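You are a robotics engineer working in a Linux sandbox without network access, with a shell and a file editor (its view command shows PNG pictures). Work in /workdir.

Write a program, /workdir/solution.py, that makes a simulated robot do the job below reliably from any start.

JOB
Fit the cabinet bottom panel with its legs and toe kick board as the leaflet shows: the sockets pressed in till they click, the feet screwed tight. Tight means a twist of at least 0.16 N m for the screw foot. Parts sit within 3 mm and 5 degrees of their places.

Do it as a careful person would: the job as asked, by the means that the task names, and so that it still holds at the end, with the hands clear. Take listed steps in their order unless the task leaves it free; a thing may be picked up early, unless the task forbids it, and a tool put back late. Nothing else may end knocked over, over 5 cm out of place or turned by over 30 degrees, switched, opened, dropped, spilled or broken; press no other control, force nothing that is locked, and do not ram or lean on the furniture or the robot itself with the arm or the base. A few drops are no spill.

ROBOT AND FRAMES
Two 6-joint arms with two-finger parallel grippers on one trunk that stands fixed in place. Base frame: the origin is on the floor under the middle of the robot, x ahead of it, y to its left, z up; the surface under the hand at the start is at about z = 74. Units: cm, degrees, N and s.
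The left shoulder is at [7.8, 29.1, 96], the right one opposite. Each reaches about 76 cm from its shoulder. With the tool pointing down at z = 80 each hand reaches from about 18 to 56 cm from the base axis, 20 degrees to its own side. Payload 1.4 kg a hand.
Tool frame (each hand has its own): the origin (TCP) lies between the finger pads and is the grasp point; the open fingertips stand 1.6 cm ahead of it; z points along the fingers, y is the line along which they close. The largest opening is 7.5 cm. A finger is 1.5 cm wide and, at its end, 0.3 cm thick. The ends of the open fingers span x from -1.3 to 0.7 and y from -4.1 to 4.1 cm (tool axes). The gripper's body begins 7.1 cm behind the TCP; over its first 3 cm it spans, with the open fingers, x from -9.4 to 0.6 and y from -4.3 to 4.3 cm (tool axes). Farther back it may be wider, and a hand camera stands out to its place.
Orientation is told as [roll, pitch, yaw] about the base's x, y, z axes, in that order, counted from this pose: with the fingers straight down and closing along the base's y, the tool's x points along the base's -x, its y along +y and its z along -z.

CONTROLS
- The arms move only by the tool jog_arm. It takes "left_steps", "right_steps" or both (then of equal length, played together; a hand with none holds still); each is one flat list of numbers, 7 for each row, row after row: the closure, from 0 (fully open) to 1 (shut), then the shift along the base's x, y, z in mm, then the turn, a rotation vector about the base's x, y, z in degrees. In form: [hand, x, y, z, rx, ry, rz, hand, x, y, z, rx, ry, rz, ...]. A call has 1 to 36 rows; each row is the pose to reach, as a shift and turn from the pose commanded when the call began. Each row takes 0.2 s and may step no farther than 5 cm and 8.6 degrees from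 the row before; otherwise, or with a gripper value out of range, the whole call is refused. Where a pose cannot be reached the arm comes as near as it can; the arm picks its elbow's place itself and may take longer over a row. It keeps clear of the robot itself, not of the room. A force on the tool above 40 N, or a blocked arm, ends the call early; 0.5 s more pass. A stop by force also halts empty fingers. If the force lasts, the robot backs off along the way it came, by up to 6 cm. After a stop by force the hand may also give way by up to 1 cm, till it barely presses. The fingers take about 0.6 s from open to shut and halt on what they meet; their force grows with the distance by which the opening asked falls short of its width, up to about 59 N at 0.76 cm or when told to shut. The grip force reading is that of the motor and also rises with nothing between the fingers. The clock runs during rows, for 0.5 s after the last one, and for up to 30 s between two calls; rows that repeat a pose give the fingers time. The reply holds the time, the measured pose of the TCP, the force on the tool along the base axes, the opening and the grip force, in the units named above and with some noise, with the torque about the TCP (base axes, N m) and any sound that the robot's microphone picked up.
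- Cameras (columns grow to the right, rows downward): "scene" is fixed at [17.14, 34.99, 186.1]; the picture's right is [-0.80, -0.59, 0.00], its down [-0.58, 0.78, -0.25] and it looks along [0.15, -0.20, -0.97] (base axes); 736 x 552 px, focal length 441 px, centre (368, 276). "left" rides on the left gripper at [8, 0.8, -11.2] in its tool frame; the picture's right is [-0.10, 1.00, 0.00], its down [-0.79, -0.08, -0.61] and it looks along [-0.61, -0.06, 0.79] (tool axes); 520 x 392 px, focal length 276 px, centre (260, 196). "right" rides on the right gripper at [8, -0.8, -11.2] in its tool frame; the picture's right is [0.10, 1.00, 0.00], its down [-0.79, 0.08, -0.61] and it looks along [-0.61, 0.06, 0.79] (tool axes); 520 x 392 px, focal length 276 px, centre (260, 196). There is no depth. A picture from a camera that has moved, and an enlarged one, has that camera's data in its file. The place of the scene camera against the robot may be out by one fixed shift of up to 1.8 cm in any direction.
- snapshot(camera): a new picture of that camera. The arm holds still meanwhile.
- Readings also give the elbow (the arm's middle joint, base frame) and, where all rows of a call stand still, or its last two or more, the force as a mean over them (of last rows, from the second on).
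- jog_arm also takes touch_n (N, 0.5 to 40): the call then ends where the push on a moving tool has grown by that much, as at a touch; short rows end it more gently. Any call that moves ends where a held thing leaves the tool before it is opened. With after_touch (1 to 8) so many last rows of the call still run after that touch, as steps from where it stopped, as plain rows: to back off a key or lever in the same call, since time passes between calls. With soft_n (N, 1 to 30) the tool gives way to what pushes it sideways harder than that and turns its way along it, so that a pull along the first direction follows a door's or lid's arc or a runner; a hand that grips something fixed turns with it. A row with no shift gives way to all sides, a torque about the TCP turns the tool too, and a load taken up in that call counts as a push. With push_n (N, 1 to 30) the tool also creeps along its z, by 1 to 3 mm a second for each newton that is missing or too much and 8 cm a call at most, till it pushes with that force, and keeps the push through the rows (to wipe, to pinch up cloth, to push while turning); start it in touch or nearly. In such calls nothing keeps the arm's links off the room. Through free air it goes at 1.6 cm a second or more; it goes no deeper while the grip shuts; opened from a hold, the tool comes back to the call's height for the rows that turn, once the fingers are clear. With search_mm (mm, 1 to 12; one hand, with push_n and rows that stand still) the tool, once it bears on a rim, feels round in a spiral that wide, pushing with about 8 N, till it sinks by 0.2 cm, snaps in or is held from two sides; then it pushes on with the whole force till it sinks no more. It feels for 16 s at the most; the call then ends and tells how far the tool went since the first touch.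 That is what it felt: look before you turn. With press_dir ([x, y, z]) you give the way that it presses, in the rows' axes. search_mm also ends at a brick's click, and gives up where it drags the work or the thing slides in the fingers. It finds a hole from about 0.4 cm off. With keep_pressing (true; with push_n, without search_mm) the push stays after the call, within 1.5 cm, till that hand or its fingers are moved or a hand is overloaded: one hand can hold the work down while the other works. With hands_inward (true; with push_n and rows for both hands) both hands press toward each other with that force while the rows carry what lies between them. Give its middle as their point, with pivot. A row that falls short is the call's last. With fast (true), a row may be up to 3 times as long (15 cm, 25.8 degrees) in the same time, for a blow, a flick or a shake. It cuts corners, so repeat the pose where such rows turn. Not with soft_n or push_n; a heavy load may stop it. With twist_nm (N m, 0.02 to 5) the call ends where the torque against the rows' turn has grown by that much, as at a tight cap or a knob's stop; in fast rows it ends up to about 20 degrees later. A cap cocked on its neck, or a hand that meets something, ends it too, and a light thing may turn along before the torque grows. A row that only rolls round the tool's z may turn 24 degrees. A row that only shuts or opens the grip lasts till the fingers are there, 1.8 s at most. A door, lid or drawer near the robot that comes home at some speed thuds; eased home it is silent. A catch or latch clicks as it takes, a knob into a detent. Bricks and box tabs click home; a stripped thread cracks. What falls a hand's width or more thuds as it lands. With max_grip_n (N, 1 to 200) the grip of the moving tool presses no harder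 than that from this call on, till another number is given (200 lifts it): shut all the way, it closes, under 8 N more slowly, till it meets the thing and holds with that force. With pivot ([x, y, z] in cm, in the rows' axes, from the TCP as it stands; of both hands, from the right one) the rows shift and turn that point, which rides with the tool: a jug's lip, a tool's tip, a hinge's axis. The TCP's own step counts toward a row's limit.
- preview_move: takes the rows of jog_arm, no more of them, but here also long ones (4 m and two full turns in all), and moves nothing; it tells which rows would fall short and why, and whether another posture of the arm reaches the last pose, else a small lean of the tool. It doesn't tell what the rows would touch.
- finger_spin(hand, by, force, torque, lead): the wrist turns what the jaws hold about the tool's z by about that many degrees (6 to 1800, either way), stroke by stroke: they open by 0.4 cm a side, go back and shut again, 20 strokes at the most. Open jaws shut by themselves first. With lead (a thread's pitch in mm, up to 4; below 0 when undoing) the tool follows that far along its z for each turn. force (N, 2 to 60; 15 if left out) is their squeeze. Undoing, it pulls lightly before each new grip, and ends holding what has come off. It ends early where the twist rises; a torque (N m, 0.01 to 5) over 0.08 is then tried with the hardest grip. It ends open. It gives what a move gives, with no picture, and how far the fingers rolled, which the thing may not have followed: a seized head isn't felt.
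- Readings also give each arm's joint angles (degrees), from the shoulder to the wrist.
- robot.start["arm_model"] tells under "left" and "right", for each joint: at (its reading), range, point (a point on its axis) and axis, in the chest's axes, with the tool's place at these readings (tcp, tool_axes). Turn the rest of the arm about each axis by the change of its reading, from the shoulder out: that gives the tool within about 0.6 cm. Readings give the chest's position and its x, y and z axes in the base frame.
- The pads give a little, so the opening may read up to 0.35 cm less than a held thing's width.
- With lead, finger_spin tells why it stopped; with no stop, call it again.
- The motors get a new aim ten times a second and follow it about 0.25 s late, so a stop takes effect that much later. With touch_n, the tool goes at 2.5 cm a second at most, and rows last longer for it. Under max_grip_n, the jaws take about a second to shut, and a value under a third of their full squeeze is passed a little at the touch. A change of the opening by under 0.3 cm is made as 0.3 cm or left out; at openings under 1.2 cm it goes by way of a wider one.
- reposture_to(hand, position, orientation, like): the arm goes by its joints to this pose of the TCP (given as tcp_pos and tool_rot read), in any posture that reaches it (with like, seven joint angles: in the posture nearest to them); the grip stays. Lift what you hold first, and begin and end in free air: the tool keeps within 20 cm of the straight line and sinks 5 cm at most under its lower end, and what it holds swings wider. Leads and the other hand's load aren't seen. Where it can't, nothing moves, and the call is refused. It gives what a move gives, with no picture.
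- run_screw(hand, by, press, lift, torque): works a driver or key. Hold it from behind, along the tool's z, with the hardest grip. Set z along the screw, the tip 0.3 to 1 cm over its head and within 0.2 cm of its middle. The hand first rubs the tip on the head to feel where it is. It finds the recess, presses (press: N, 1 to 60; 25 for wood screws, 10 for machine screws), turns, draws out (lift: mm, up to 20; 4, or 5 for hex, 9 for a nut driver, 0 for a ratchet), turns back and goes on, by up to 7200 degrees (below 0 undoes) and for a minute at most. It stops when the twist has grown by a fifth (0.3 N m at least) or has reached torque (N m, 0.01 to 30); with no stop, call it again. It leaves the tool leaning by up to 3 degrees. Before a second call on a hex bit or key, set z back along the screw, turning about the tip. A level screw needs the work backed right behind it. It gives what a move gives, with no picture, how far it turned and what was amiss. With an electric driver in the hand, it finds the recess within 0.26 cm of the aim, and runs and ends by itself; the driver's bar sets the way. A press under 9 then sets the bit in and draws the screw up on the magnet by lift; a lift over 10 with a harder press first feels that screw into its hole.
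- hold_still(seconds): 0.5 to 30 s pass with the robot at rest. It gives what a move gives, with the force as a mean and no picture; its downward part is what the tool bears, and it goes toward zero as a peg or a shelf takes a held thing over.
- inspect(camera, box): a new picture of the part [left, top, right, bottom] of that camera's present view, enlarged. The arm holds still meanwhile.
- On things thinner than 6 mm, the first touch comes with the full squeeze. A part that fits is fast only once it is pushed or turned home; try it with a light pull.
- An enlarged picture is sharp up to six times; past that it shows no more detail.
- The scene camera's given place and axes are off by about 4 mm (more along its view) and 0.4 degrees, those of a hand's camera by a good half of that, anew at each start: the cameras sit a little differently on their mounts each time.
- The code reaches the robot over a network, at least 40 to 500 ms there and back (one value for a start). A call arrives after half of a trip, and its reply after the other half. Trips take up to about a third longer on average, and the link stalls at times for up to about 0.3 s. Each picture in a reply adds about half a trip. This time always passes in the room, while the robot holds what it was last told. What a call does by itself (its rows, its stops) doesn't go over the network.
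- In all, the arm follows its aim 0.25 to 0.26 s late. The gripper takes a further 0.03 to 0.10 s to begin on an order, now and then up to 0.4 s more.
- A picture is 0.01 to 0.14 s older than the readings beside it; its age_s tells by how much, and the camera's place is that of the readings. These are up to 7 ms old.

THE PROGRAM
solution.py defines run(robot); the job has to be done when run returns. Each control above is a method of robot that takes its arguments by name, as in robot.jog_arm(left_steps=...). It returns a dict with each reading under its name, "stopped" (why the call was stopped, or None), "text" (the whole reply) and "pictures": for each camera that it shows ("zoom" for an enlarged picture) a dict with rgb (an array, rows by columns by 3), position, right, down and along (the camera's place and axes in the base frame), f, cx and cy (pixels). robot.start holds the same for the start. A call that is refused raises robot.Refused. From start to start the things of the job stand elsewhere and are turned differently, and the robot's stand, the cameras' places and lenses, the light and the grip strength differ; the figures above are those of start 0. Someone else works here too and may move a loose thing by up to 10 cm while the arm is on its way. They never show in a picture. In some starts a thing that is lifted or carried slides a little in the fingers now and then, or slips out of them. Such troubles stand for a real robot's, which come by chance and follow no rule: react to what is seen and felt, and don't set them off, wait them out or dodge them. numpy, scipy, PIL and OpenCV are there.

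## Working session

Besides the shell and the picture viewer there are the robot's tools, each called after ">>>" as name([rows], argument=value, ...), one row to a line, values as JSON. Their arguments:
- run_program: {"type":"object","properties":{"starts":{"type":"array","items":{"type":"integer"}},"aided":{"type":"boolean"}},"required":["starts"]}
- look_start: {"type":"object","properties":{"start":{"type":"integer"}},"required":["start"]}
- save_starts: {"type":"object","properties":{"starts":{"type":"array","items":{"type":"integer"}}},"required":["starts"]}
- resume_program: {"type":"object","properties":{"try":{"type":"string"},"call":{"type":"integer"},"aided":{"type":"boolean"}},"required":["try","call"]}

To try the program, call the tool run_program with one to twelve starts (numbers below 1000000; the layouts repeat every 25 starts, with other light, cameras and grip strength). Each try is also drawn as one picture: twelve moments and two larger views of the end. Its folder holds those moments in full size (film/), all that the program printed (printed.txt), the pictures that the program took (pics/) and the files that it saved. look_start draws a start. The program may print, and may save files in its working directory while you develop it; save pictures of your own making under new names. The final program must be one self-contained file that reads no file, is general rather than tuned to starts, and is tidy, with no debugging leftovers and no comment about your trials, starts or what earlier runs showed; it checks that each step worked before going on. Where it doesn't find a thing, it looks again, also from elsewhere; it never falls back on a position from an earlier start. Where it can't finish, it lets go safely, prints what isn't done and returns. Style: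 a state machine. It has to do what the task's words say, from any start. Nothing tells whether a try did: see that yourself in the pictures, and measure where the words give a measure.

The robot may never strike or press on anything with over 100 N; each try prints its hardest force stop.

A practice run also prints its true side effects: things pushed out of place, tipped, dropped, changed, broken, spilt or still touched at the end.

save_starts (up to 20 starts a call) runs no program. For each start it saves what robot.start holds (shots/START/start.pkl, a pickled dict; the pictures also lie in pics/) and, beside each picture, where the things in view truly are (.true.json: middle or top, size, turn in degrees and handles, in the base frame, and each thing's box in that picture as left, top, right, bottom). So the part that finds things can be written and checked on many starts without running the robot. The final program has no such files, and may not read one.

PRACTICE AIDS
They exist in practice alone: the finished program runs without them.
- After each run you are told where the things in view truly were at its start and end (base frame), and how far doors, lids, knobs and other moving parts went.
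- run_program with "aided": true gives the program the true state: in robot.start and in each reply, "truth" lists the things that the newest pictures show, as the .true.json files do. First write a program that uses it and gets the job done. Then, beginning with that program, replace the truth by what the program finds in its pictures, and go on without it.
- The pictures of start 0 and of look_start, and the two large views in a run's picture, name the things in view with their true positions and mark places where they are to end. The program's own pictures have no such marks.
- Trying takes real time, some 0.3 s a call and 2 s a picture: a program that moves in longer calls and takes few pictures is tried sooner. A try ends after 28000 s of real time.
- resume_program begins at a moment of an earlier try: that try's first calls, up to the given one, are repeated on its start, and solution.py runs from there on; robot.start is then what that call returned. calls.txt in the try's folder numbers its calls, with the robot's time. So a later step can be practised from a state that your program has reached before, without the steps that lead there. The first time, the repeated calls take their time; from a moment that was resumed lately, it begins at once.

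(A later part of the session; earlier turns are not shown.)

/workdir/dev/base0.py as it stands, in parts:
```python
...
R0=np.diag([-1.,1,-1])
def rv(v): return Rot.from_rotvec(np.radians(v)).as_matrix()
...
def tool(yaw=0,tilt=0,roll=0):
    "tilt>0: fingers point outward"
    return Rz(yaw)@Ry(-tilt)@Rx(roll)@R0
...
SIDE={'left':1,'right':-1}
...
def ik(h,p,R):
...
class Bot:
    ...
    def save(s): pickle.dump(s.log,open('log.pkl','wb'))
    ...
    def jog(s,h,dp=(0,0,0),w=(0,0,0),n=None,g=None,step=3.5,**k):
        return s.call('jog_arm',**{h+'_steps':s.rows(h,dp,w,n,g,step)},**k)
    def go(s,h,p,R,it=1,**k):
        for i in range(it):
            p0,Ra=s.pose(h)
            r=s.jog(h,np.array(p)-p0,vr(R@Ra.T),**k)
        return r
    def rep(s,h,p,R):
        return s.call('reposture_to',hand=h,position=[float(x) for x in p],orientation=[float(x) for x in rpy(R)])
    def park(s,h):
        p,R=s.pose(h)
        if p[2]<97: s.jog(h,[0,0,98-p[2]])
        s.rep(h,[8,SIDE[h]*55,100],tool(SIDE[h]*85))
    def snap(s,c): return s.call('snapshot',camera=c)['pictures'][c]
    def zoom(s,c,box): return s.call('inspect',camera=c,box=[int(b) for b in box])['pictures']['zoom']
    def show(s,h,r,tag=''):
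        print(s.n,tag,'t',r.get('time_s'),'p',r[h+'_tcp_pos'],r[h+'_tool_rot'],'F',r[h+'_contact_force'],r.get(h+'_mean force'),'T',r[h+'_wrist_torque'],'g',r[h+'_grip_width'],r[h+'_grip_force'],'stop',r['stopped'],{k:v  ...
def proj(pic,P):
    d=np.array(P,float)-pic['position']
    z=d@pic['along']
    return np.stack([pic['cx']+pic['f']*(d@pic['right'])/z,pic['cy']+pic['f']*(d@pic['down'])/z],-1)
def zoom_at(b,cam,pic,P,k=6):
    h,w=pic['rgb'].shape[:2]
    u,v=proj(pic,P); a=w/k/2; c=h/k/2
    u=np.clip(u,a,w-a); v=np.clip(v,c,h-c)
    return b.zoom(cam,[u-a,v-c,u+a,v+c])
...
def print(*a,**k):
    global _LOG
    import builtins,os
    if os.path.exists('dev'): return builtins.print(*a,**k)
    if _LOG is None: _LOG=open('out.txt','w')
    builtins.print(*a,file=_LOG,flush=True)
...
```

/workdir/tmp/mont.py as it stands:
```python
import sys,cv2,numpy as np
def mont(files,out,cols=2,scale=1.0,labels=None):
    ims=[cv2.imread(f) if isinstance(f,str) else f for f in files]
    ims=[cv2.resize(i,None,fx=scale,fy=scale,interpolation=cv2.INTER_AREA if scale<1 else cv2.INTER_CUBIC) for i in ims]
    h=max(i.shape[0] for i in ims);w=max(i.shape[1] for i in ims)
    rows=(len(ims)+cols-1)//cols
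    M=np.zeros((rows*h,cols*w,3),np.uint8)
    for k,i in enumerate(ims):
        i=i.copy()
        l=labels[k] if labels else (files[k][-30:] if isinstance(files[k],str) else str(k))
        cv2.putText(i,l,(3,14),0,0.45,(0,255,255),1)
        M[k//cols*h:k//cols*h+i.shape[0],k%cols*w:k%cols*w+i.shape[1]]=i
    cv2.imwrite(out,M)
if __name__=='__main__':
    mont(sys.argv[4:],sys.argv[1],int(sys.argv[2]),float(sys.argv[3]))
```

```bash
cd /workdir; ls runs/006_start6/pics | grep png | tr '\n' ' '; python3 tmp/mont.py tmp/m1.png 2 1 runs/006_start6/pics/0{06,07,11,13,14,15}_zoom.png;  python3 tmp/mont.py tmp/m2.png 3 1 $(ls runs/006_start1/pics/*_left.png | sed -n 2,10p)
```

```text
000_left.png 000_right.png 000_scene.png 006_scene.png 007_zoom.png 008_zoom.png 009_zoom.png 010_zoom.png 011_zoom.png 012_zoom.png 013_zoom.png 014_zoom.png 015_zoom.png 016_zoom.png 017_zoom.png 019_zoom.png 020_zoom.png 021_zoom.png 022_zoom.png 023_zoom.png 027_left.png 029_left.png 032_left.png 034_left.png 037_left.png 039_left.png 042_left.png 044_left.png 047_left.png 049_left.png 052_left.png 054_left.png 057_left.png 059_left.png 061_left.png 064_left.png 070_right.png 073_right.png 075_right.png 078_right.png 080_right.png 082_right.png 085_right.png 087_right.png 090_right.png 092_right.png 094_right.png 097_right.png 099_right.png 102_right.png 104_right.png 107_right.png [ WARN:0@0.008] global loadsave.cpp:275 findDecoder imread_('runs/006_start6/pics/006_zoom.png'): can't open/read file: check file path/integrity
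Traceback (most recent call last):
  File "/workdir/tmp/mont.py", line 15, in <module>
    mont(sys.argv[4:],sys.argv[1],int(sys.argv[2]),float(sys.argv[3]))
    ~~~~^^^^^^^^^^^^^^^^^^^^^^^^^^^^^^^^^^^^^^^^^^^^^^^^^^^^^^^^^^^^^^
  File "/workdir/tmp/mont.py", line 4, in mont
    ims=[cv2.resize(i,None,fx=scale,fy=scale,interpolation=cv2.INTER_AREA if scale<1 else cv2.INTER_CUBIC) for i in ims]
         ~~~~~~~~~~^^^^^^^^^^^^^^^^^^^^^^^^^^^^^^^^^^^^^^^^^^^^^^^^^^^^^^^^^^^^^^^^^^^^^^^^^^^^^^^^^^^^^^^
cv2.error: OpenCV(4.12.0) /io/opencv/modules/imgproc/src/resize.cpp:4208: error: (-215:Assertion failed) !ssize.empty() in function 'resize'
```

View /workdir/tmp/m1.png

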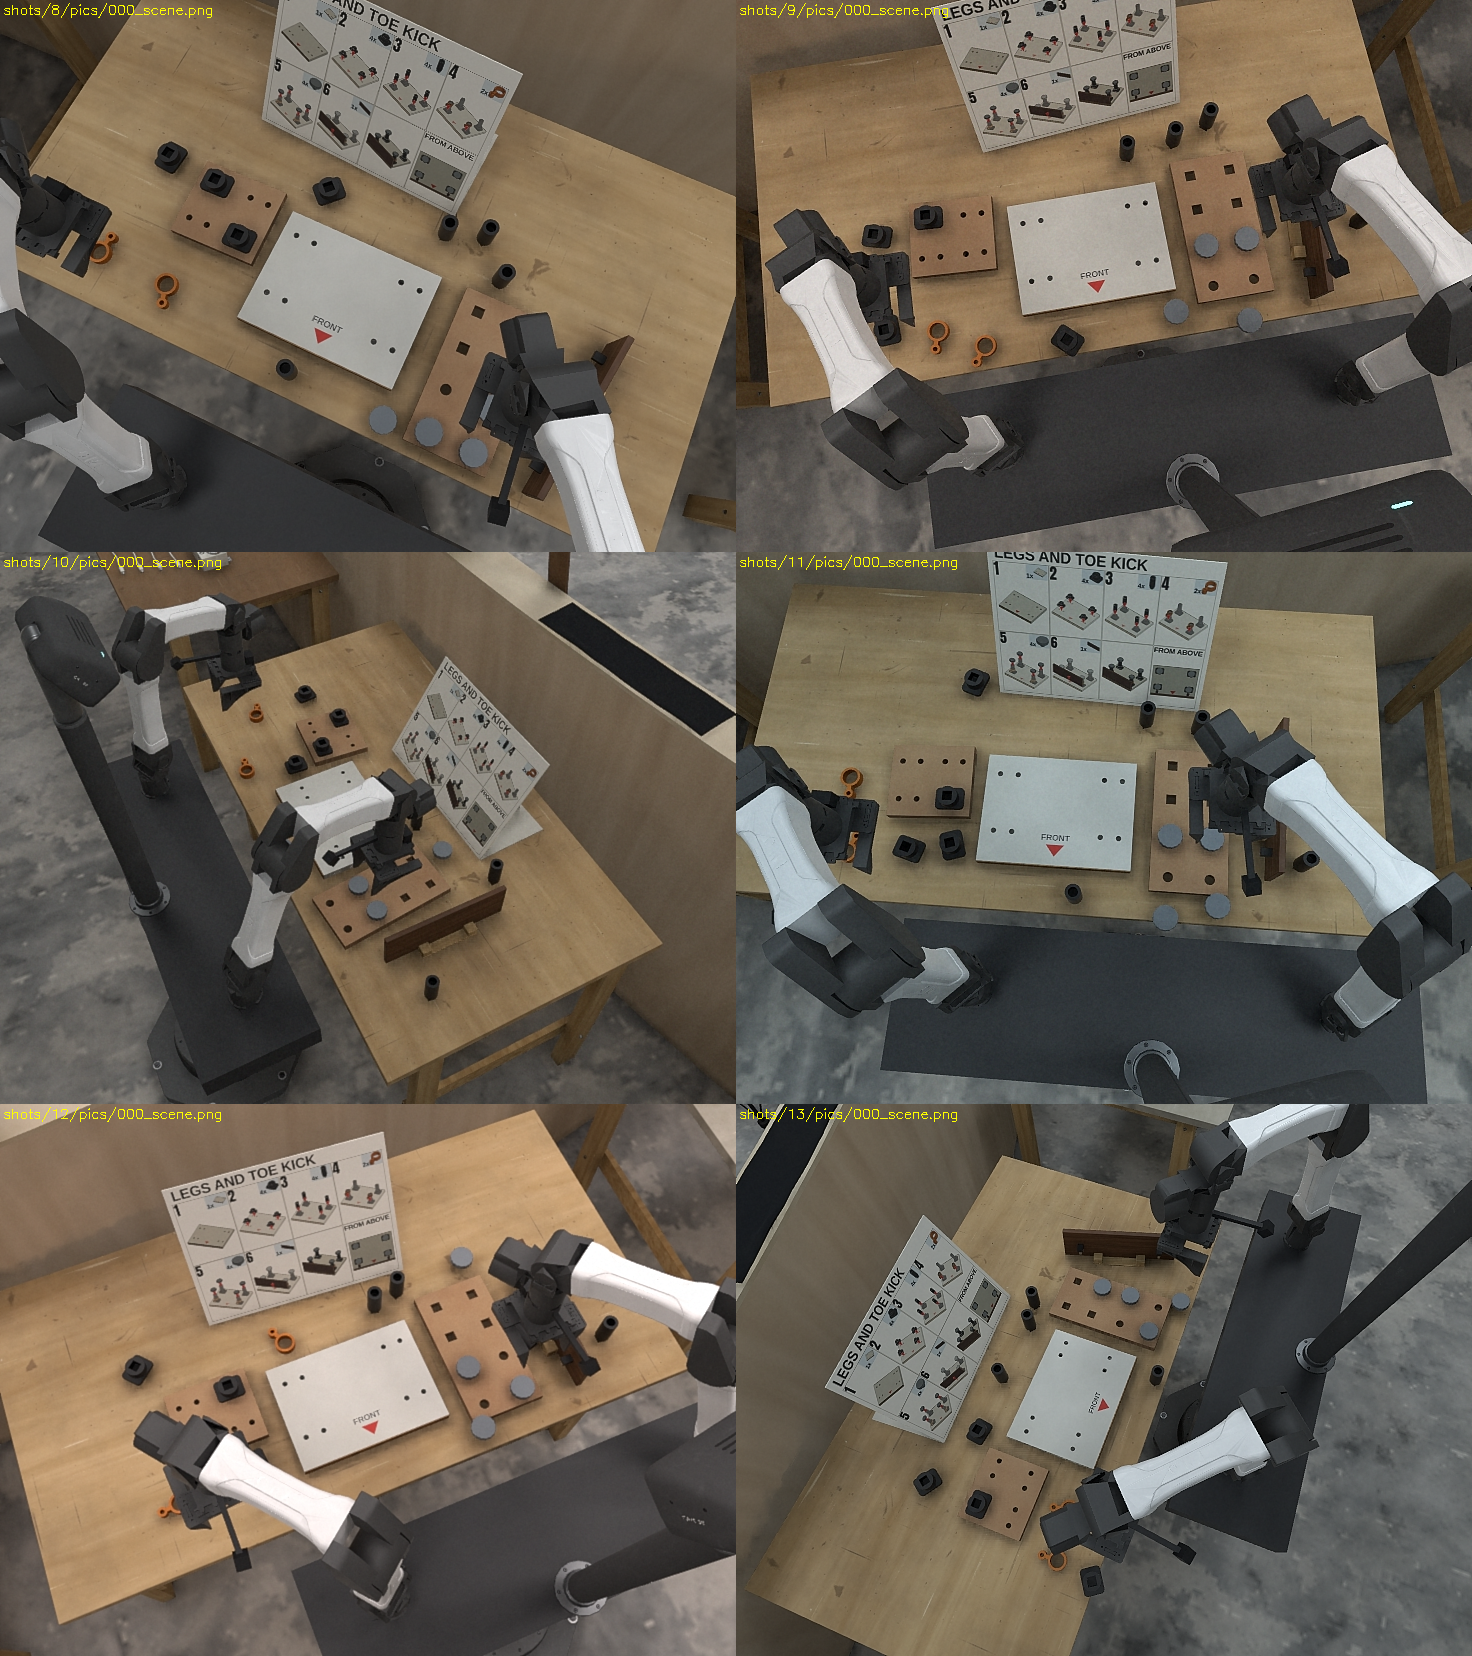

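View /workdir/tmp/m2.png

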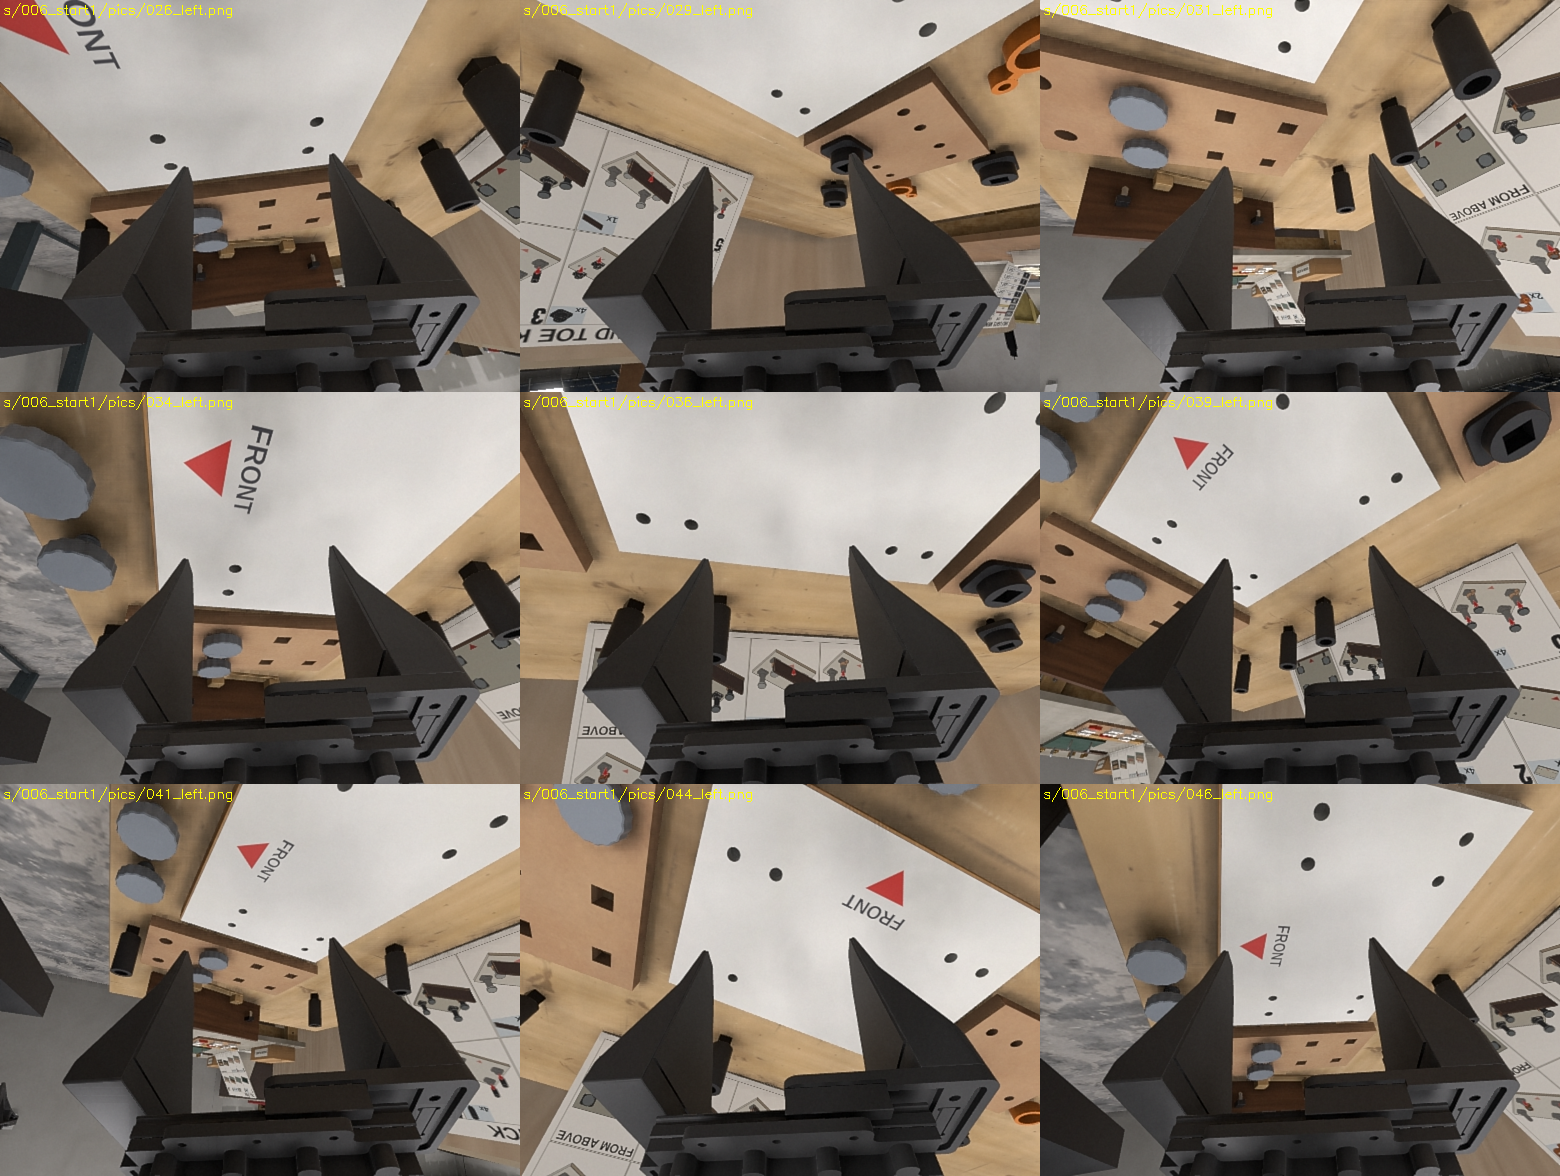

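```bash
cd /workdir; cat > tmp/crop.py <<'E'
import sys,cv2
sys.path.insert(0,'tmp'); from mont import mont
ims=[]
w,h=int(sys.argv[3]),int(sys.argv[4])
for f in sys.argv[5:]:
    i=cv2.imread(f);H,W=i.shape[:2]; i=i[H//2-h//2:H//2+h//2,W//2-w//2:W//2+w//2]
    ims.append((255*(i/255.)**.6).astype('uint8'))
mont(ims,sys.argv[1],int(sys.argv[2]),1.5,[f[-22:] for f in sys.argv[5:]])
E
python3 tmp/crop.py tmp/m1.png 4 250 250 runs/006_start6/pics/0{08,09,10,12,13,15,16,17,19,20,21,22}_zoom.png
```

```text
(no output)
```

View /workdir/tmp/m1.png

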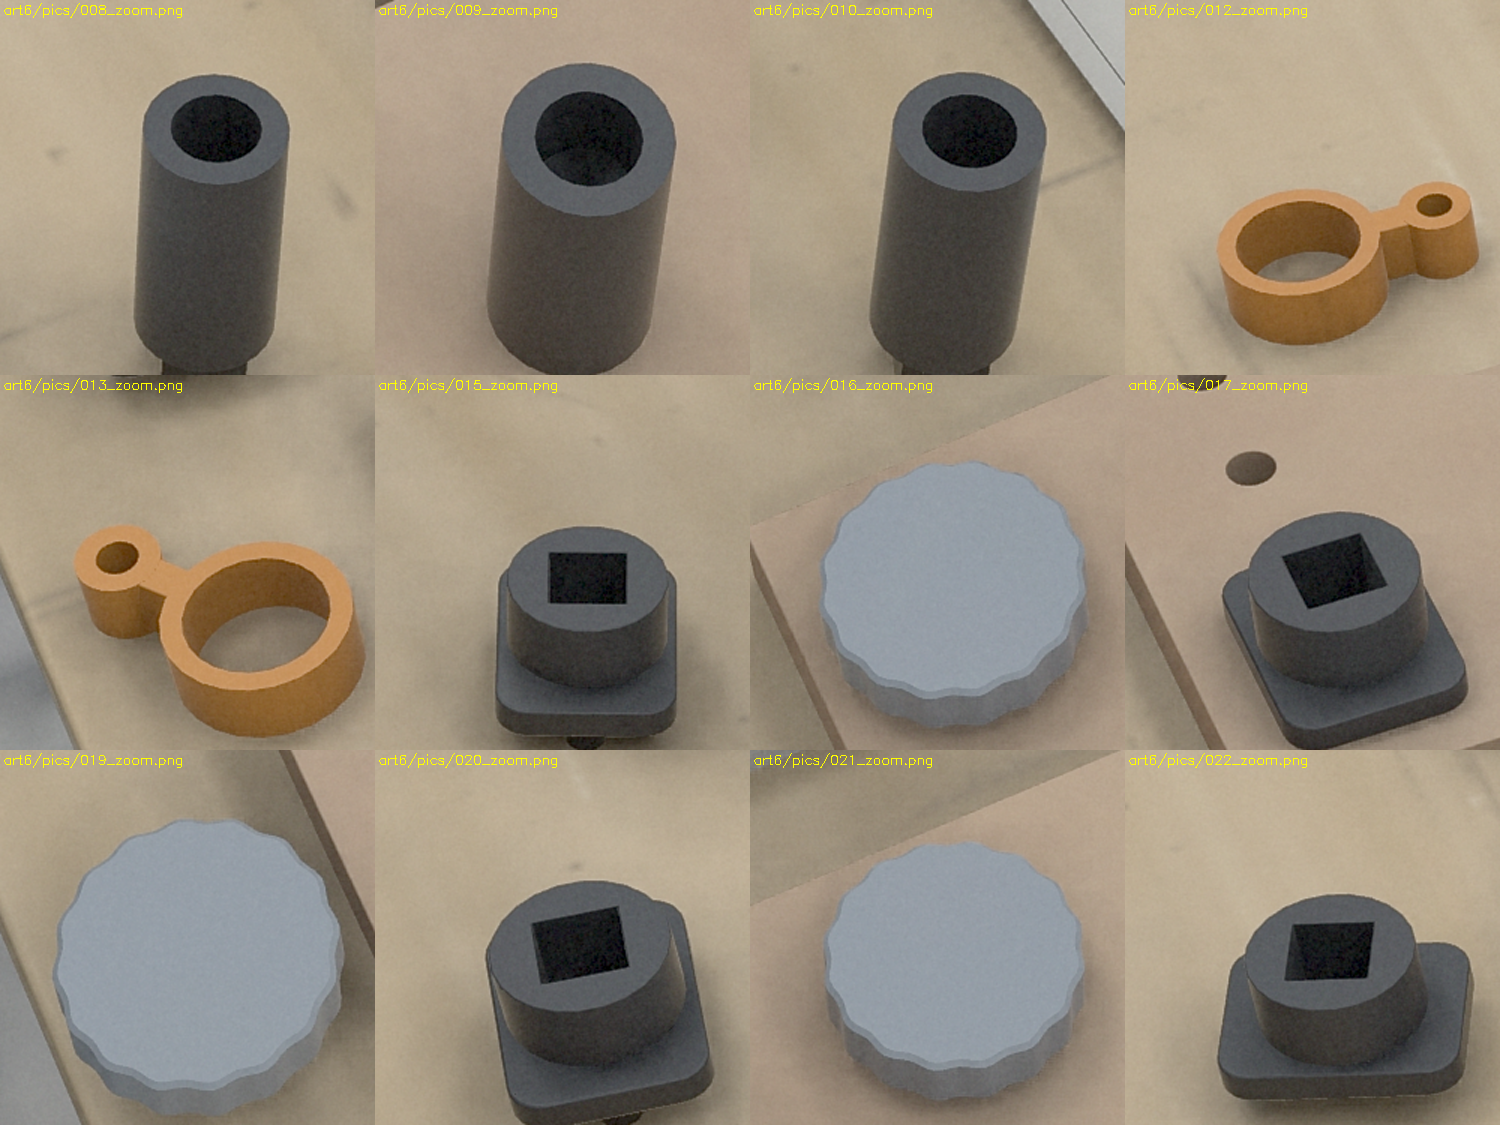

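```bash
cd /workdir; cat >> dev/base0.py <<'E'
def load(f):
    import json
    d=json.load(open(f[:-4]+'.json')); d={k:(np.array(v) if isinstance(v,list) else v) for k,v in d.items()}
    d['rgb']=cv2.imread(f)[...,::-1].copy(); return d
def back(pic,uv,z):
    uv=np.array(uv,float)
    d=pic['along']+((uv[...,:1]-pic['cx'])*pic['right']+(uv[...,1:]-pic['cy'])*pic['down'])/pic['f']
    return pic['position']+d*((z-pic['position'][2])/d[...,2:])
E
cat > dev/m_panel.py <<'E'
exec(open('dev/base0.py').read())
import glob
for s,c in [(1,(44.9,5)),(0,(39.9,10)),(6,None)]:
    f=sorted(glob.glob(f'runs/006_start{s}/pics/*zoom.png'))[0]
    p=load(f); im=p['rgb'].astype(float)
    b=cv2.GaussianBlur(im[...,2],(0,0),.7)
    seed=np.median(b[250:300,340:400]); m=(b>seed*.72).astype('uint8')
    n,l=cv2.connectedComponents(m); m=(l==np.bincount(l[250:300,340:400].ravel()).argmax()).astype('uint8')
    cs,hi=cv2.findContours(m,cv2.RETR_CCOMP,cv2.CHAIN_APPROX_NONE)
    cs=sorted(cs,key=lambda c:-cv2.contourArea(c))
    o=cs[0][:,0].astype(float); q=cv2.approxPolyDP(cv2.convexHull(cs[0]),10,True)[:,0].astype(float)
    L=[]
    for i in range(4):
        a,e=q[i],q[(i+1)%4]; t=(e-a)/np.linalg.norm(e-a); nn=np.array([t[1],-t[0]])
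        k=(abs((o-a)@nn)<3)&((o-a)@t>10)&((o-e)@t<-10)
        v=cv2.fitLine(o[k].astype('float32'),cv2.DIST_HUBER,0,.01,.01).ravel(); nn2=np.array([v[1],-v[0]]); nn2*=np.sign(nn2@(v[2:]-q.mean(0)))
        L.append([*nn2,-(nn2@(v[2:]+.5)+.45)])
    C=np.array([np.cross(L[i-1],L[i]) for i in range(4)]);C=C[:,:2]/C[:,2:]
    W=back(p,C,75.8); print(W.mean(0),c,[np.linalg.norm(W[i]-W[i-1]).round(2) for i in range(4)])
    T=np.sign(W-W.mean(0))[:,:2]*[11.1,15]
    H=cv2.getPerspectiveTransform(C.astype('float32'),T.astype('float32'))
    for cc in cs[1:]:
        if cv2.contourArea(cc)<30: continue
        w=cv2.perspectiveTransform(cc.astype('float32')+.5,H)
        e=cv2.minAreaRect(w); 
        if abs(e[0][1])>4 or cv2.contourArea(w)>2: print(np.array(e[0]),np.array(e[1]), w[:,0].min(0),w[:,0].max(0))
E
python3 dev/m_panel.py
```

```text
[43.86  5.55 75.8 ] (44.9, 5) [np.float64(21.87), np.float64(29.87), np.float64(21.85), np.float64(29.88)]
[-7.35  0.21] [2.89 2.98] [-9.39 -1.8 ] [-6.92  1.8 ]
[-4.86 12.32] [1.18 1.17] [-5.49 11.7 ] [-4.26 12.92]
[ -4.85 -12.3 ] [1.12 1.16] [ -5.46 -12.9 ] [ -4.25 -11.72]
[-4.85 -8.71] [1.19 1.14] [-5.44 -9.31] [-4.24 -8.12]
[-4.87  8.71] [1.18 1.12] [-5.46  8.11] [-4.24  9.32]
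[ 7.08 -8.69] [1.16 1.13] [ 6.48 -9.28] [ 7.69 -8.11]
[  7.07 -12.32] [1.23 1.13] [  6.45 -12.89] [  7.69 -11.73]
[ 7.07 12.32] [1.17 1.15] [ 6.46 11.73] [ 7.67 12.91]
[7.08 8.71] [1.17 1.14] [6.47 8.12] [7.68 9.3 ]
[39.79  8.87 75.8 ] (39.9, 10) [np.float64(29.8), np.float64(21.83), np.float64(29.84), np.float64(21.81)]
[-7.37 -0.2 ] [2.98 2.86] [-9.38 -1.79] [-6.92  1.74]
[-4.88  8.69] [1.17 1.19] [-5.47  8.08] [-4.25  9.3 ]
[-4.87 12.3 ] [1.12 1.15] [-5.46 11.69] [-4.25 12.87]
[ 7.07 12.32] [1.17 1.22] [ 6.45 11.72] [ 7.68 12.91]
[7.07 8.67] [1.15 1.2 ] [6.47 8.09] [7.68 9.31]
[-4.86 -8.73] [1.18 1.16] [-5.47 -9.32] [-4.25 -8.11]
[ -4.86 -12.31] [1.19 1.17] [ -5.46 -12.91] [ -4.26 -11.72]
[ 7.05 -8.71] [1.12 1.22] [ 6.44 -9.3 ] [ 7.67 -8.11]
[  7.03 -12.32] [1.19 1.18] [  6.44 -12.91] [  7.68 -11.72]
[49.75 13.39 75.8 ] None [np.float64(21.61), np.float64(29.33), np.float64(21.66), np.float64(29.38)]
[-8.13  0.05] [3.52 2.38] [-9.32 -1.72] [-6.94  1.8 ]
[ -4.87 -12.29] [1.18 1.14] [ -5.43 -12.88] [ -4.26 -11.71]
[-4.87 -8.71] [1.15 1.14] [-5.44 -9.3 ] [-4.27 -8.12]
[  7.07 -12.3 ] [1.19 1.11] [  6.48 -12.88] [  7.65 -11.7 ]
[ 7.07 -8.7 ] [1.2  1.14] [ 6.47 -9.29] [ 7.66 -8.1 ]
[-4.86  8.71] [1.13 1.19] [-5.44  8.09] [-4.27  9.31]
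[-4.85 12.29] [1.19 1.14] [-5.46 11.69] [-4.27 12.89]
[7.04 8.71] [1.16 1.12] [6.46 8.11] [7.63 9.34]
[ 7.06 12.31] [1.23 1.1 ] [ 6.45 11.69] [ 7.66 12.93]
```

```bash
cd /workdir; cat > dev/cal1.py <<'E'
exec(open('dev/base0.py').read())
import glob,sys
from scipy.optimize import least_squares
from scipy.ndimage import map_coordinates
HOLES=np.array([[x,s*10.5+d,0] for x in(-4.8,7) for s in(-1,1) for d in(-1.8,1.8)])
def model():
    P=[];N=[];K=[]
    for h in HOLES:
        for a in np.arange(0,6.28,6.283/12):
            n=np.array([np.cos(a),np.sin(a),0]);P.append(h+.54*n);N.append(n);K.append(0)
    for y in np.arange(-14.5,15,.5):
        for s in(-1,1): P.append([11*s,y,0]);N.append([-s,0,0]);K.append(1)
    for x in np.arange(-10.5,11,.5):
        for s in(-1,1): P.append([x,15*s,0]);N.append([0,-s,0]);K.append(1)
    tri=np.array([[-9.42,0,0],[-6.85,1.8,0],[-6.85,-1.8,0]])
    for i in range(3):
        a,b=tri[i],tri[(i+1)%3];t=(b-a)/np.linalg.norm(b-a);n=np.array([t[1],-t[0],0]);n*=np.sign(n@(a-tri.mean(0)))
        for k in np.linspace(.15,.85,6): P.append(a+(b-a)*k);N.append(n);K.append(2)
    return np.array(P,float),np.array(N,float),np.array(K)
P,N,K=model()
def moved(pic,x,c):
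    R=rv(x[3:]);q=dict(pic)
    q['position']=c+x[:3]+R@(pic['position']-c)
    for k in('right','down','along'): q[k]=R@pic[k]
    return q
def fit(pic,Pw,c):
    im=pic['rgb'].astype(float); g=cv2.GaussianBlur(im[...,2],(0,0),.7); gr=cv2.GaussianBlur(im[...,0],(0,0),.7)
    grip=np.zeros(g.shape,'uint8'); 
    x=np.zeros(6)
    for rng,sig in[(30,8),(20,4),(10,2),(5,1),(3,.5),(2,.4)]:
        q=moved(pic,x,c); uv=proj(q,Pw); t=proj(q,Pw+.01*np.cross(N,[0,0,1]))-uv; n=np.stack([t[:,1],-t[:,0]],1); n/=np.linalg.norm(n,axis=1)[:,None]
        n*=np.sign(((proj(q,Pw+.01*N)-uv)*n).sum(1))[:,None]
        ok=((Pw-q['position'])@q['along']>2)&(uv[:,0]>3)&(uv[:,0]<517)&(uv[:,1]>3)&(uv[:,1]<290)
        s=np.arange(-rng-2,rng+2.1,.5); pts=uv[:,None]+s[None,:,None]*n[:,None]-.5
        pr=map_coordinates(g,[pts[...,1],pts[...,0]],order=1,mode='nearest'); prr=map_coordinates(gr,[pts[...,1],pts[...,0]],order=1,mode='nearest')
        d=(pr[:,5:-3]-pr[:,3:-5]); white=(pr[:,8:]>.8*prr[:,8:])&(pr[:,8:]>.6*np.percentile(g,90)); wood=pr[:,:-8]<.8*prr[:,:-8]
        d=d*white*np.where(K[:,None]>0,wood,1)
        i=(d*np.exp(-.5*(s[4:-4]/rng)**2)).argmax(1); r=np.arange(len(i)); ok&=(d[r,i]>6)&(i>0)&(i<d.shape[1]-1); i=np.clip(i,1,d.shape[1]-2)
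        dd=(pr[:,5:-3]-pr[:,3:-5]);a,b,e=dd[r,i-1],dd[r,i],dd[r,i+1]; off=s[4:-4][i]+.5*np.clip(.5*(a-e)/(a-2*b+e-1e-9),-1,1)
        m=uv+off[:,None]*n
        if ok.sum()<20: return None
        f=lambda x:np.r_[((proj(moved(pic,x,c),Pw[ok])-m[ok])*n[ok]).sum(1)/sig,x/[1,1,1,4,4,4]]
        o=least_squares(f,x,loss='cauchy');x=o.x
    res=o.fun[:-6]*sig
    C=np.linalg.inv(o.jac.T@o.jac)
    return x,np.median(abs(res)),(abs(res)<.7).sum(),ok.sum(),np.sqrt(np.diag(C))
if __name__=='__main__':
  out=[]
  for s,c in [(1,(45,5,75.8)),(0,(40,10,75.8))]:
    log=pickle.load(open(f'runs/006_start{s}/log.pkl','rb'))
    for h in SIDE:
        fs=sorted(glob.glob(f'runs/006_start{s}/pics/*_{h}.png'))[1:]
        L=[log[i-1][3] for i,l in enumerate(log) if l[1]=='snapshot' and l[2]['camera']==h]
        for f,l in zip(fs,L):
            pic=load(f); tcp=np.array(l[h+'_tcp_pos']); r=fit(pic,P+c,tcp)
            if r is None: continue
            q=np.array(l[h+'_joint angles'])[[0,1,3,4,5,6]]
            if r[4][3:].max()<.25 and r[2]>.75*r[3]:
                print(s,h,q.round(0),r[0],'%.2f %d/%d'%r[1:4]); out.append((s,h,l,r))
  pickle.dump(out,open('tmp/cal1.pkl','wb'))
E
python3 dev/cal1.py
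```

```text
1 left [ 35.  41.  85.  28.  72. -46.] [ 0.28  0.69 -0.52  3.64  0.91  0.31] 0.13 139/143
1 left [ 33.  30.  90.  45. 117.  76.] [ 0.14  0.5  -0.2   3.    1.05 -0.33] 0.09 122/123
1 left [ 38.  34.  97.  30.  80. -30.] [ 0.41  1.02 -0.29  3.68  0.69  0.25] 0.13 122/135
1 left [34. 51. 60. 57. 99. 50.] [ 0.1   0.54 -0.25  3.26  0.95 -0.38] 0.12 157/157
1 left [ 24.  28.  83.  54.  84. -12.] [ 0.04  0.52 -0.23  3.33  1.37 -0.14] 0.11 234/246
1 left [ 25.   6. 118.  31.  66. -26.] [ 0.21  0.65 -0.64  3.38  1.29  0.63] 0.11 216/225
1 left [37. 45. 66. 61. 85. 67.] [ 0.28  0.82 -0.41  3.52  0.55 -0.27] 0.11 208/218
1 left [ 30.  14. 117.  30.  83. -41.] [ 0.19  0.72 -0.28  3.47  1.02  0.09] 0.13 228/240
1 left [ 28.  24. 100.  38. 100.   2.] [ 0.09  0.53 -0.1   3.21  1.27 -0.02] 0.15 188/201
1 left [22. 44. 64. 79. 83. 71.] [ 0.13  0.39 -0.17  2.95  1.04 -1.09] 0.15 184/193
1 left [ 28.  51.  67.  55. 129.  69.] [ 0.2   0.46  0.17  2.74  1.09 -0.51] 0.10 76/76
1 left [ 25.  14. 104.  52.  97.  57.] [ 0.05  0.59 -0.32  2.95  1.21 -0.44] 0.14 172/178
1 left [ 24.  51.  58.  64. 100.  15.] [ 0.03  0.38  0.06  3.07  1.35 -0.34] 0.11 126/126
1 left [ 30.  21. 101.  52.  65. -56.] [ 0.28  0.86 -0.27  3.57  0.8  -0.34] 0.15 151/161
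1 left [ 25.  48.  50.  70.  59. -56.] [ 0.12  0.42 -0.44  3.53  1.3  -0.33] 0.12 145/145
1 right [ 32.  62.  44.  59.  85. -14.] [-0.33  0.02 -0.29  1.57 -1.05  1.62] 0.09 141/147
1 right [39. 53. 58. 39. 93. 10.] [-0.36  0.03 -0.3   0.71 -0.79  1.84] 0.08 125/125
1 right [ 39.  62.  34.  62. 115.  36.] [-0.45  0.14 -0.53  0.88 -0.18  1.62] 0.10 95/95
1 right [42. 42. 80. 55. 88. 51.] [-0.36  0.27 -0.35  1.78 -0.31  1.09] 0.16 174/180
1 right [ 37.  64.  37.  66. 112.  46.] [-0.48  0.25 -0.46  1.37  0.04  1.49] 0.10 112/112
1 right [38. 60. 51. 77. 83. 56.] [-0.18  0.24 -0.41  2.41 -0.62  0.62] 0.09 162/171
1 right [ 42.  31.  78.  67. 103.  48.] [-0.52  0.41 -0.39  1.72  0.11  1.02] 0.16 277/284
1 right [35. 58. 36. 72. 88. 14.] [-0.39  0.32 -0.24  1.52 -0.87  1.64] 0.12 185/185
1 right [48. 38. 84. 46. 99. 78.] [-0.46  0.34 -0.29  1.36  0.16  1.43] 0.11 254/260
1 right [ 56.  47.  56.  52. 106.  34.] [-0.47  0.26 -0.62  0.56  0.07  1.8 ] 0.08 152/152
1 right [46. 64. 26. 63. 98.  4.] [-0.09  0.63  0.63  1.81 -1.86  1.85] 0.07 88/88
1 right [ 47.  49.  58.  62.  95. -26.] [-0.31  0.13 -0.56  1.38 -0.08  1.32] 0.17 178/187
1 right [ 47.  68.  30.  58. 112.  55.] [-0.35  0.05 -0.57  0.7   0.08  1.71] 0.10 127/127
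1 right [ 36.  46.  66.  59.  84. -43.] [-0.27  0.18 -0.33  1.72 -0.85  1.47] 0.12 223/233
1 right [ 47.  55.  54.  67. 113.  96.] [-0.39  0.29 -0.57  1.34  0.69  0.96] 0.09 200/210
1 right [ 38.  49.  57.  50.  81. -30.] [-0.32  0.12 -0.21  1.3  -1.15  1.87] 0.14 169/176
0 left [ 34.  30. 104.  21.  72. -47.] [-0.09  0.8  -0.07 -0.76  0.81 -2.25] 0.12 135/138
0 left [ 32.  19. 106.  40. 118.  76.] [-0.52  0.19 -0.23 -0.52  2.87 -1.76] 0.09 140/140
0 left [ 38.  22. 114.  25.  81. -31.] [-0.11  0.88 -0.02 -0.65  1.23 -1.9 ] 0.13 133/145
0 left [33. 38. 85. 46. 99. 49.] [-0.45  0.45  0.04 -0.79  2.15 -1.94] 0.12 140/141
0 left [ 22.  16.  99.  50.  83. -14.] [-0.38  0.33  0.11 -1.43  0.92 -2.  ] 0.12 220/229
0 left [30. 44. 69. 69. 88. 73.] [-0.11  0.36  0.33 -1.62  1.82 -0.98] 0.10 218/229
0 left [ 23.  -5. 129.  32.  66. -29.] [-0.37  0.33  0.06 -1.25  0.07 -2.  ] 0.11 187/197
0 left [36. 31. 90. 51. 84. 66.] [-0.24  0.59  0.24 -0.88  1.71 -1.5 ] 0.10 204/212
0 left [40. 48. 68. 65. 94. 37.] [-0.09  0.62  0.11 -0.97  2.14 -0.99] 0.14 171/179
0 left [ 27.   3. 130.  28.  82. -44.] [-0.33  0.39 -0.03 -1.12  0.82 -2.13] 0.14 201/209
0 left [ 27.  13. 114.  34. 100.   0.] [-0.46  0.4  -0.1  -0.86  1.66 -2.2 ] 0.11 188/199
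0 left [20. 32. 85. 71. 83. 69.] [-0.1   0.03  0.49 -2.44  1.18 -0.97] 0.09 223/231
0 left [ 27.  38.  89.  44. 129.  68.] [-0.45  0.41 -0.33 -1.27  3.16 -1.08] 0.08 83/83
0 left [ 23.   2. 117.  50.  97.  54.] [-0.57  0.02  0.16 -1.46  1.75 -1.85] 0.10 232/241
0 right [ 44.  41.  64.  43.  80. -31.] [-0.22  0.28 -0.43 -0.52  0.46 -2.1 ] 0.14 136/154
0 right [38. 56. 52. 54. 86. -8.] [-0.09  0.35 -0.39 -0.98 -0.2  -2.22] 0.11 114/128
0 right [46. 51. 63. 38. 96. 15.] [ 0.2   0.17 -0.46  0.05  0.03 -2.11] 0.09 103/115
0 right [50. 42. 80. 55. 88. 57.] [ 0.4  -0.12 -0.65 -0.9  -1.18 -2.09] 0.19 168/211
0 right [45. 57. 57. 74. 82. 63.] [ 0.42 -0.13 -0.79 -1.16 -1.34 -1.82] 0.27 134/164
0 right [ 49.  31.  79.  69. 104.  55.] [ 0.34 -0.04 -0.49 -0.26 -1.64 -1.96] 0.19 193/241
0 right [41. 52. 47. 67. 89. 19.] [ 0.11  0.27 -0.46 -0.69 -0.46 -2.09] 0.12 159/179
0 right [ 56.  39.  83.  48. 101.  84.] [ 0.43 -0.12 -0.45 -0.25 -1.08 -2.08] 0.15 218/253
0 right [ 63.  51.  48.  57. 109.  41.] [ 0.32  0.14 -0.44  0.32 -0.59 -2.15] 0.10 135/160
0 right [ 52.  63.  27.  62. 101.   9.] [ 0.13  0.19 -0.41  0.24  0.05 -1.99] 0.08 92/101
0 right [ 54.  50.  55.  65.  97. -19.] [-0.1   0.11 -0.5  -0.53 -0.96 -2.25] 0.15 174/206
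0 right [ 53.  67.  33.  58. 114.  61.] [ 0.36  0.   -0.36  0.28 -1.1  -2.16] 0.12 111/129
0 right [ 42.  43.  70.  57.  85. -36.] [-0.24  0.23 -0.42 -1.09 -0.46 -2.02] 0.14 196/224
0 right [ 54.  57.  51.  71. 113. 102.] [ 0.46 -0.24 -0.34  0.03 -1.7  -1.85] 0.15 149/182
```

```bash
cd /workdir; cat > dev/cal2.py <<'E'
exec(open('dev/base0.py').read())
from scipy.optimize import least_squares
D=pickle.load(open('tmp/cal1.pkl','rb'))
PT=np.array([[0,0,0],[2,0,0],[2,0,26.4],[26.5,0,32.4],[26.5,0,25],[26.5,0,25]],float)
def chain(h,q):
    s=SIDE[h]; AX=np.array([[0,0,-s],[0,1,0],[0,1,0],[0,1,0],[s,0,0],[0,0,s]],float)
    R=np.eye(3);t=np.array([6,30*s,96.]);pts=[];axs=[]
    for p,ax,a in zip(PT,AX,np.array(q)-[0,0,90,90,90,0]):
        pts.append(R@p+t);axs.append(R@ax);Ri=rv(ax*a);t=t+R@(p-Ri@p);R=R@Ri
    return R@np.array([22.1,0,8.37])+t,R@R0,np.array(pts),np.array(axs)
for s in(1,0):
  for h in SIDE:
    rows=[d for d in D if d[0]==s and d[1]==h and d[3][1]<.17 and d[3][4][3:].max()<.15]
    for mode in range(4):
        A=[];y=[];W=[];prev=None
        for _,_,l,r in rows:
            R=Rot.from_euler('xyz',l[h+'_tool_rot'],degrees=True).as_matrix()@R0
            q=ik(h,np.array(l[h+'_tcp_pos']),R); p,Rr,pts,axs=chain(h,q)
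            J=np.r_[np.cross(axs,p-pts).T*np.pi/180,axs.T]
            com=[(pts[1]+pts[2])/2,(pts[2]+pts[3])/2,pts[4],p-R@[4,0,10]];ms=[1.2,.9,.4,.7];first=[1,2,3,5]
            tau=np.array([sum(np.cross(c-pts[j],[0,0,-m*.0981])@axs[j] for c,m,f in zip(com,ms,first) if f>=j) for j in range(6)])
            M=np.block([[R,np.zeros((3,3))],[np.zeros((3,3)),R]])
            if mode==0: a=np.c_[J,M];pri=[2]*6+[.25]*3+[.3]*3
            if mode==1: a=np.c_[J,M,(J*tau)[:,1:5]];pri=[2]*6+[.25]*3+[.3]*3+[.3,.3,1,1]
            if mode==2: a=np.c_[J,M,(J*tau)[:,1:5],np.eye(6)];pri=[2]*6+[.25]*3+[.3]*3+[.3,.3,1,1]+[.5]*6
            if mode==3: a=np.c_[J,M,(J*tau)[:,1:5],np.eye(6)];pri=[2]*6+[1]*3+[3]*3+[.3,.3,1,1]+[.5]*6
            A.append(a);y.append(r[0])
        A=np.array(A);y=np.array(y);w=1/np.array([.1,.1,.1,.3,.3,.3])
        x=np.linalg.lstsq(np.r_[(A*w[:,None]).reshape(-1,A.shape[2]),np.diag(1/np.array(pri))],np.r_[(y*w).ravel(),np.zeros(len(pri))],rcond=None)[0]
        res=y-A@x
        print(s,h,len(rows),mode,'rms',res.std(0),'x',x)
E
python3 dev/cal2.py
```

```text
1 left 12 0 rms [0.1  0.2  0.18 0.17 0.14 0.15] x [ 0.11  1.7  -2.14  2.6   2.52 -0.51  0.04 -0.07 -0.1   0.25  0.38  0.02]
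1 left 12 1 rms [0.08 0.19 0.08 0.21 0.29 0.13] x [ 0.16  3.25 -2.09  2.55  2.45 -0.5   0.01 -0.02 -0.23  0.12  0.21  0.01 -0.16 -0.08  0.54  0.33]
1 left 12 2 rms [0.05 0.09 0.03 0.08 0.07 0.13] x [ 0.67 -0.74  0.56  2.2   2.45 -0.13  0.03  0.02 -0.09  0.11  0.14  0.    0.04  0.03  0.37  0.86  1.18 -0.23 -0.16  0.02 -0.08  0.09]
1 left 12 3 rms [0.05 0.09 0.03 0.08 0.07 0.13] x [ 0.68 -0.74  0.58  2.2   2.47 -0.05  0.02  0.03 -0.15  0.14  0.17  0.09  0.04  0.03  0.29  0.71  1.18 -0.24 -0.21  0.02 -0.09  0.12]
1 right 14 0 rms [0.12 0.16 0.11 0.3  0.25 0.19] x [-0.12 -0.76  2.49 -2.64 -1.39 -1.33  0.24  0.09 -0.14  0.04 -0.28 -0.04]
1 right 14 1 rms [0.11 0.15 0.11 0.21 0.23 0.2 ] x [-0.08 -1.92  2.17 -2.63 -1.42 -1.3   0.23  0.06  0.12  0.14 -0.3  -0.04  0.09  0.1   0.87  0.93]
1 right 14 2 rms [0.05 0.07 0.09 0.07 0.09 0.11] x [-0.7   0.19  0.19 -1.2  -2.05 -1.81  0.05  0.12 -0.05  0.05  0.02 -0.05  0.   -0.04  0.55  0.83 -0.62 -0.02 -0.28 -0.16 -0.88 -0.07]
1 right 14 3 rms [0.05 0.07 0.09 0.07 0.09 0.11] x [-0.71  0.19  0.22 -1.21 -2.05 -0.58  0.05  0.03 -0.07  0.05  0.03 -1.32  0.   -0.04  0.53  0.8  -0.62 -0.02 -0.29 -0.15 -0.88 -0.09]
0 left 13 0 rms [0.06 0.11 0.04 0.2  0.15 0.17] x [-1.35  0.25  0.26  0.36 -2.43 -2.65  0.15 -0.11 -0.36 -0.   -0.06  0.07]
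0 left 13 1 rms [0.05 0.12 0.04 0.17 0.09 0.17] x [-1.37 -0.19  0.25  0.52 -2.5  -2.67  0.16 -0.1  -0.21 -0.06 -0.11  0.07  0.04 -0.03  0.59  0.82]
0 left 13 2 rms [0.04 0.08 0.04 0.07 0.11 0.14] x [-1.15 -1.19  1.22  0.48 -2.72 -2.3   0.15 -0.04 -0.22 -0.07 -0.06  0.06  0.11 -0.01  0.62  0.92  0.54 -0.1   0.11  0.03 -0.58 -0.12]
0 left 13 3 rms [0.04 0.08 0.04 0.08 0.11 0.14] x [-1.16 -1.12  1.21  0.5  -2.72 -0.75  0.14  0.08 -0.29 -0.07 -0.07  1.64  0.1  -0.02  0.56  0.79  0.53 -0.1   0.05  0.03 -0.57 -0.09]
0 right 7 0 rms [0.03 0.07 0.06 0.1  0.06 0.11] x [ 0.38 -0.16  0.85 -0.53  1.48  2.26 -0.25  0.1   0.29 -0.06  0.06  0.04]
0 right 7 1 rms [0.03 0.06 0.06 0.1  0.03 0.1 ] x [ 0.39 -0.57  0.51 -0.59  1.45  2.26 -0.26  0.08  0.32 -0.03  0.06  0.04  0.04  0.1   0.2  -0.36]
0 right 7 2 rms [0.03 0.04 0.05 0.11 0.04 0.08] x [ 0.36 -0.67  0.4   0.02  1.21  2.36 -0.26  0.08  0.26 -0.04  0.11  0.04  0.04  0.05  0.11 -0.26  0.11  0.04 -0.24 -0.   -0.37  0.06]
0 right 7 3 rms [0.02 0.03 0.05 0.1  0.03 0.08] x [ 0.38 -0.8   0.24  0.12  1.21  0.79 -0.24  0.19  0.47 -0.04  0.11  1.64  0.04  0.06  0.26 -0.08  0.07  0.01 -0.15 -0.05 -0.34  0.07]
```

```bash
cd /workdir; cat > dev/e2.py <<'E'
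def run(robot):
    b=Bot(robot)
    for h in SIDE: b.park(h)
    def view(h,p,R,P,k):
        b.rep(h,np.array(p)+[0,0,6],R); b.go(h,p,R,it=2); pic=b.snap(h); zoom_at(b,h,pic,P,k); b.jog(h,[0,0,12])
    view('right',[49,-21.5,88],tool(-70,40),[51,-30,77],1.5)
    view('right',[58,-25,82],tool(10,15),[61.2,-25.3,75.5],2)
    view('right',[24,-11,80],tool(90,15),[22.8,-8.8,75.6],2)
    b.park('right')
    h='left'
    for g in [0,.25,.5,.75,1]:
        b.jog(h,g=g,n=4); b.snap(h)
    b.jog(h,g=0,n=3)
    for c,yaw in [([39.5,54.9,76.8],31),([29.9,39.4,76.2],-68)]:
        c=np.array(c)+[.45,-.2,0]
        R=tool(yaw+1.5); b.rep(h,c+[0,0,8],R); b.go(h,c+[0,0,3],R,it=2); b.snap(h); b.show(h,b.go(h,c,R,it=2)); b.snap(h)
        b.show(h,b.jog(h,g=1,n=4)); b.snap(h); b.jog(h,[0,0,10]); b.snap(h)
        b.rep(h,[38,2,92],tool(0,0)); 
        b.rep('right',[38,-7,89],tool(80,55)); pic=b.snap('right'); zoom_at(b,'right',pic,[38,2,91],3)
        b.rep(h,[38,2,92],tool(-60,0)); zoom_at(b,'right',pic,[38,2,91],3)
        b.rep(h,[38,2,92],tool(0,0,0)); zoom_at(b,'right',pic,[38,2,95],1.3)
        b.park('right')
        b.rep(h,c+[0,0,8],R); b.go(h,c+[0,0,2],R,it=2); b.go(h,c,R); b.jog(h,g=0,n=3); b.jog(h,[0,0,10])
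    b.park(h)
    h='right'
    c=np.array([23.4,-17,77.6]);R=tool(30); b.rep(h,c+[0,0,8],R); b.go(h,c+[0,0,3],R,it=2); b.snap(h); b.show(h,b.go(h,c,R,it=2)); b.snap(h)
    b.show(h,b.jog(h,g=1,n=4)); b.snap(h); b.jog(h,[0,0,10]); b.snap(h)
    b.rep(h,[38,-2,92],tool(0,0)); 
    b.rep('left',[38,7,89],tool(-80,55)); pic=b.snap('left'); zoom_at(b,'left',pic,[38,-2,90.5],3)
    b.save()
E
cat dev/base0.py dev/e2.py > solution.py
```

```text
(no output)
```

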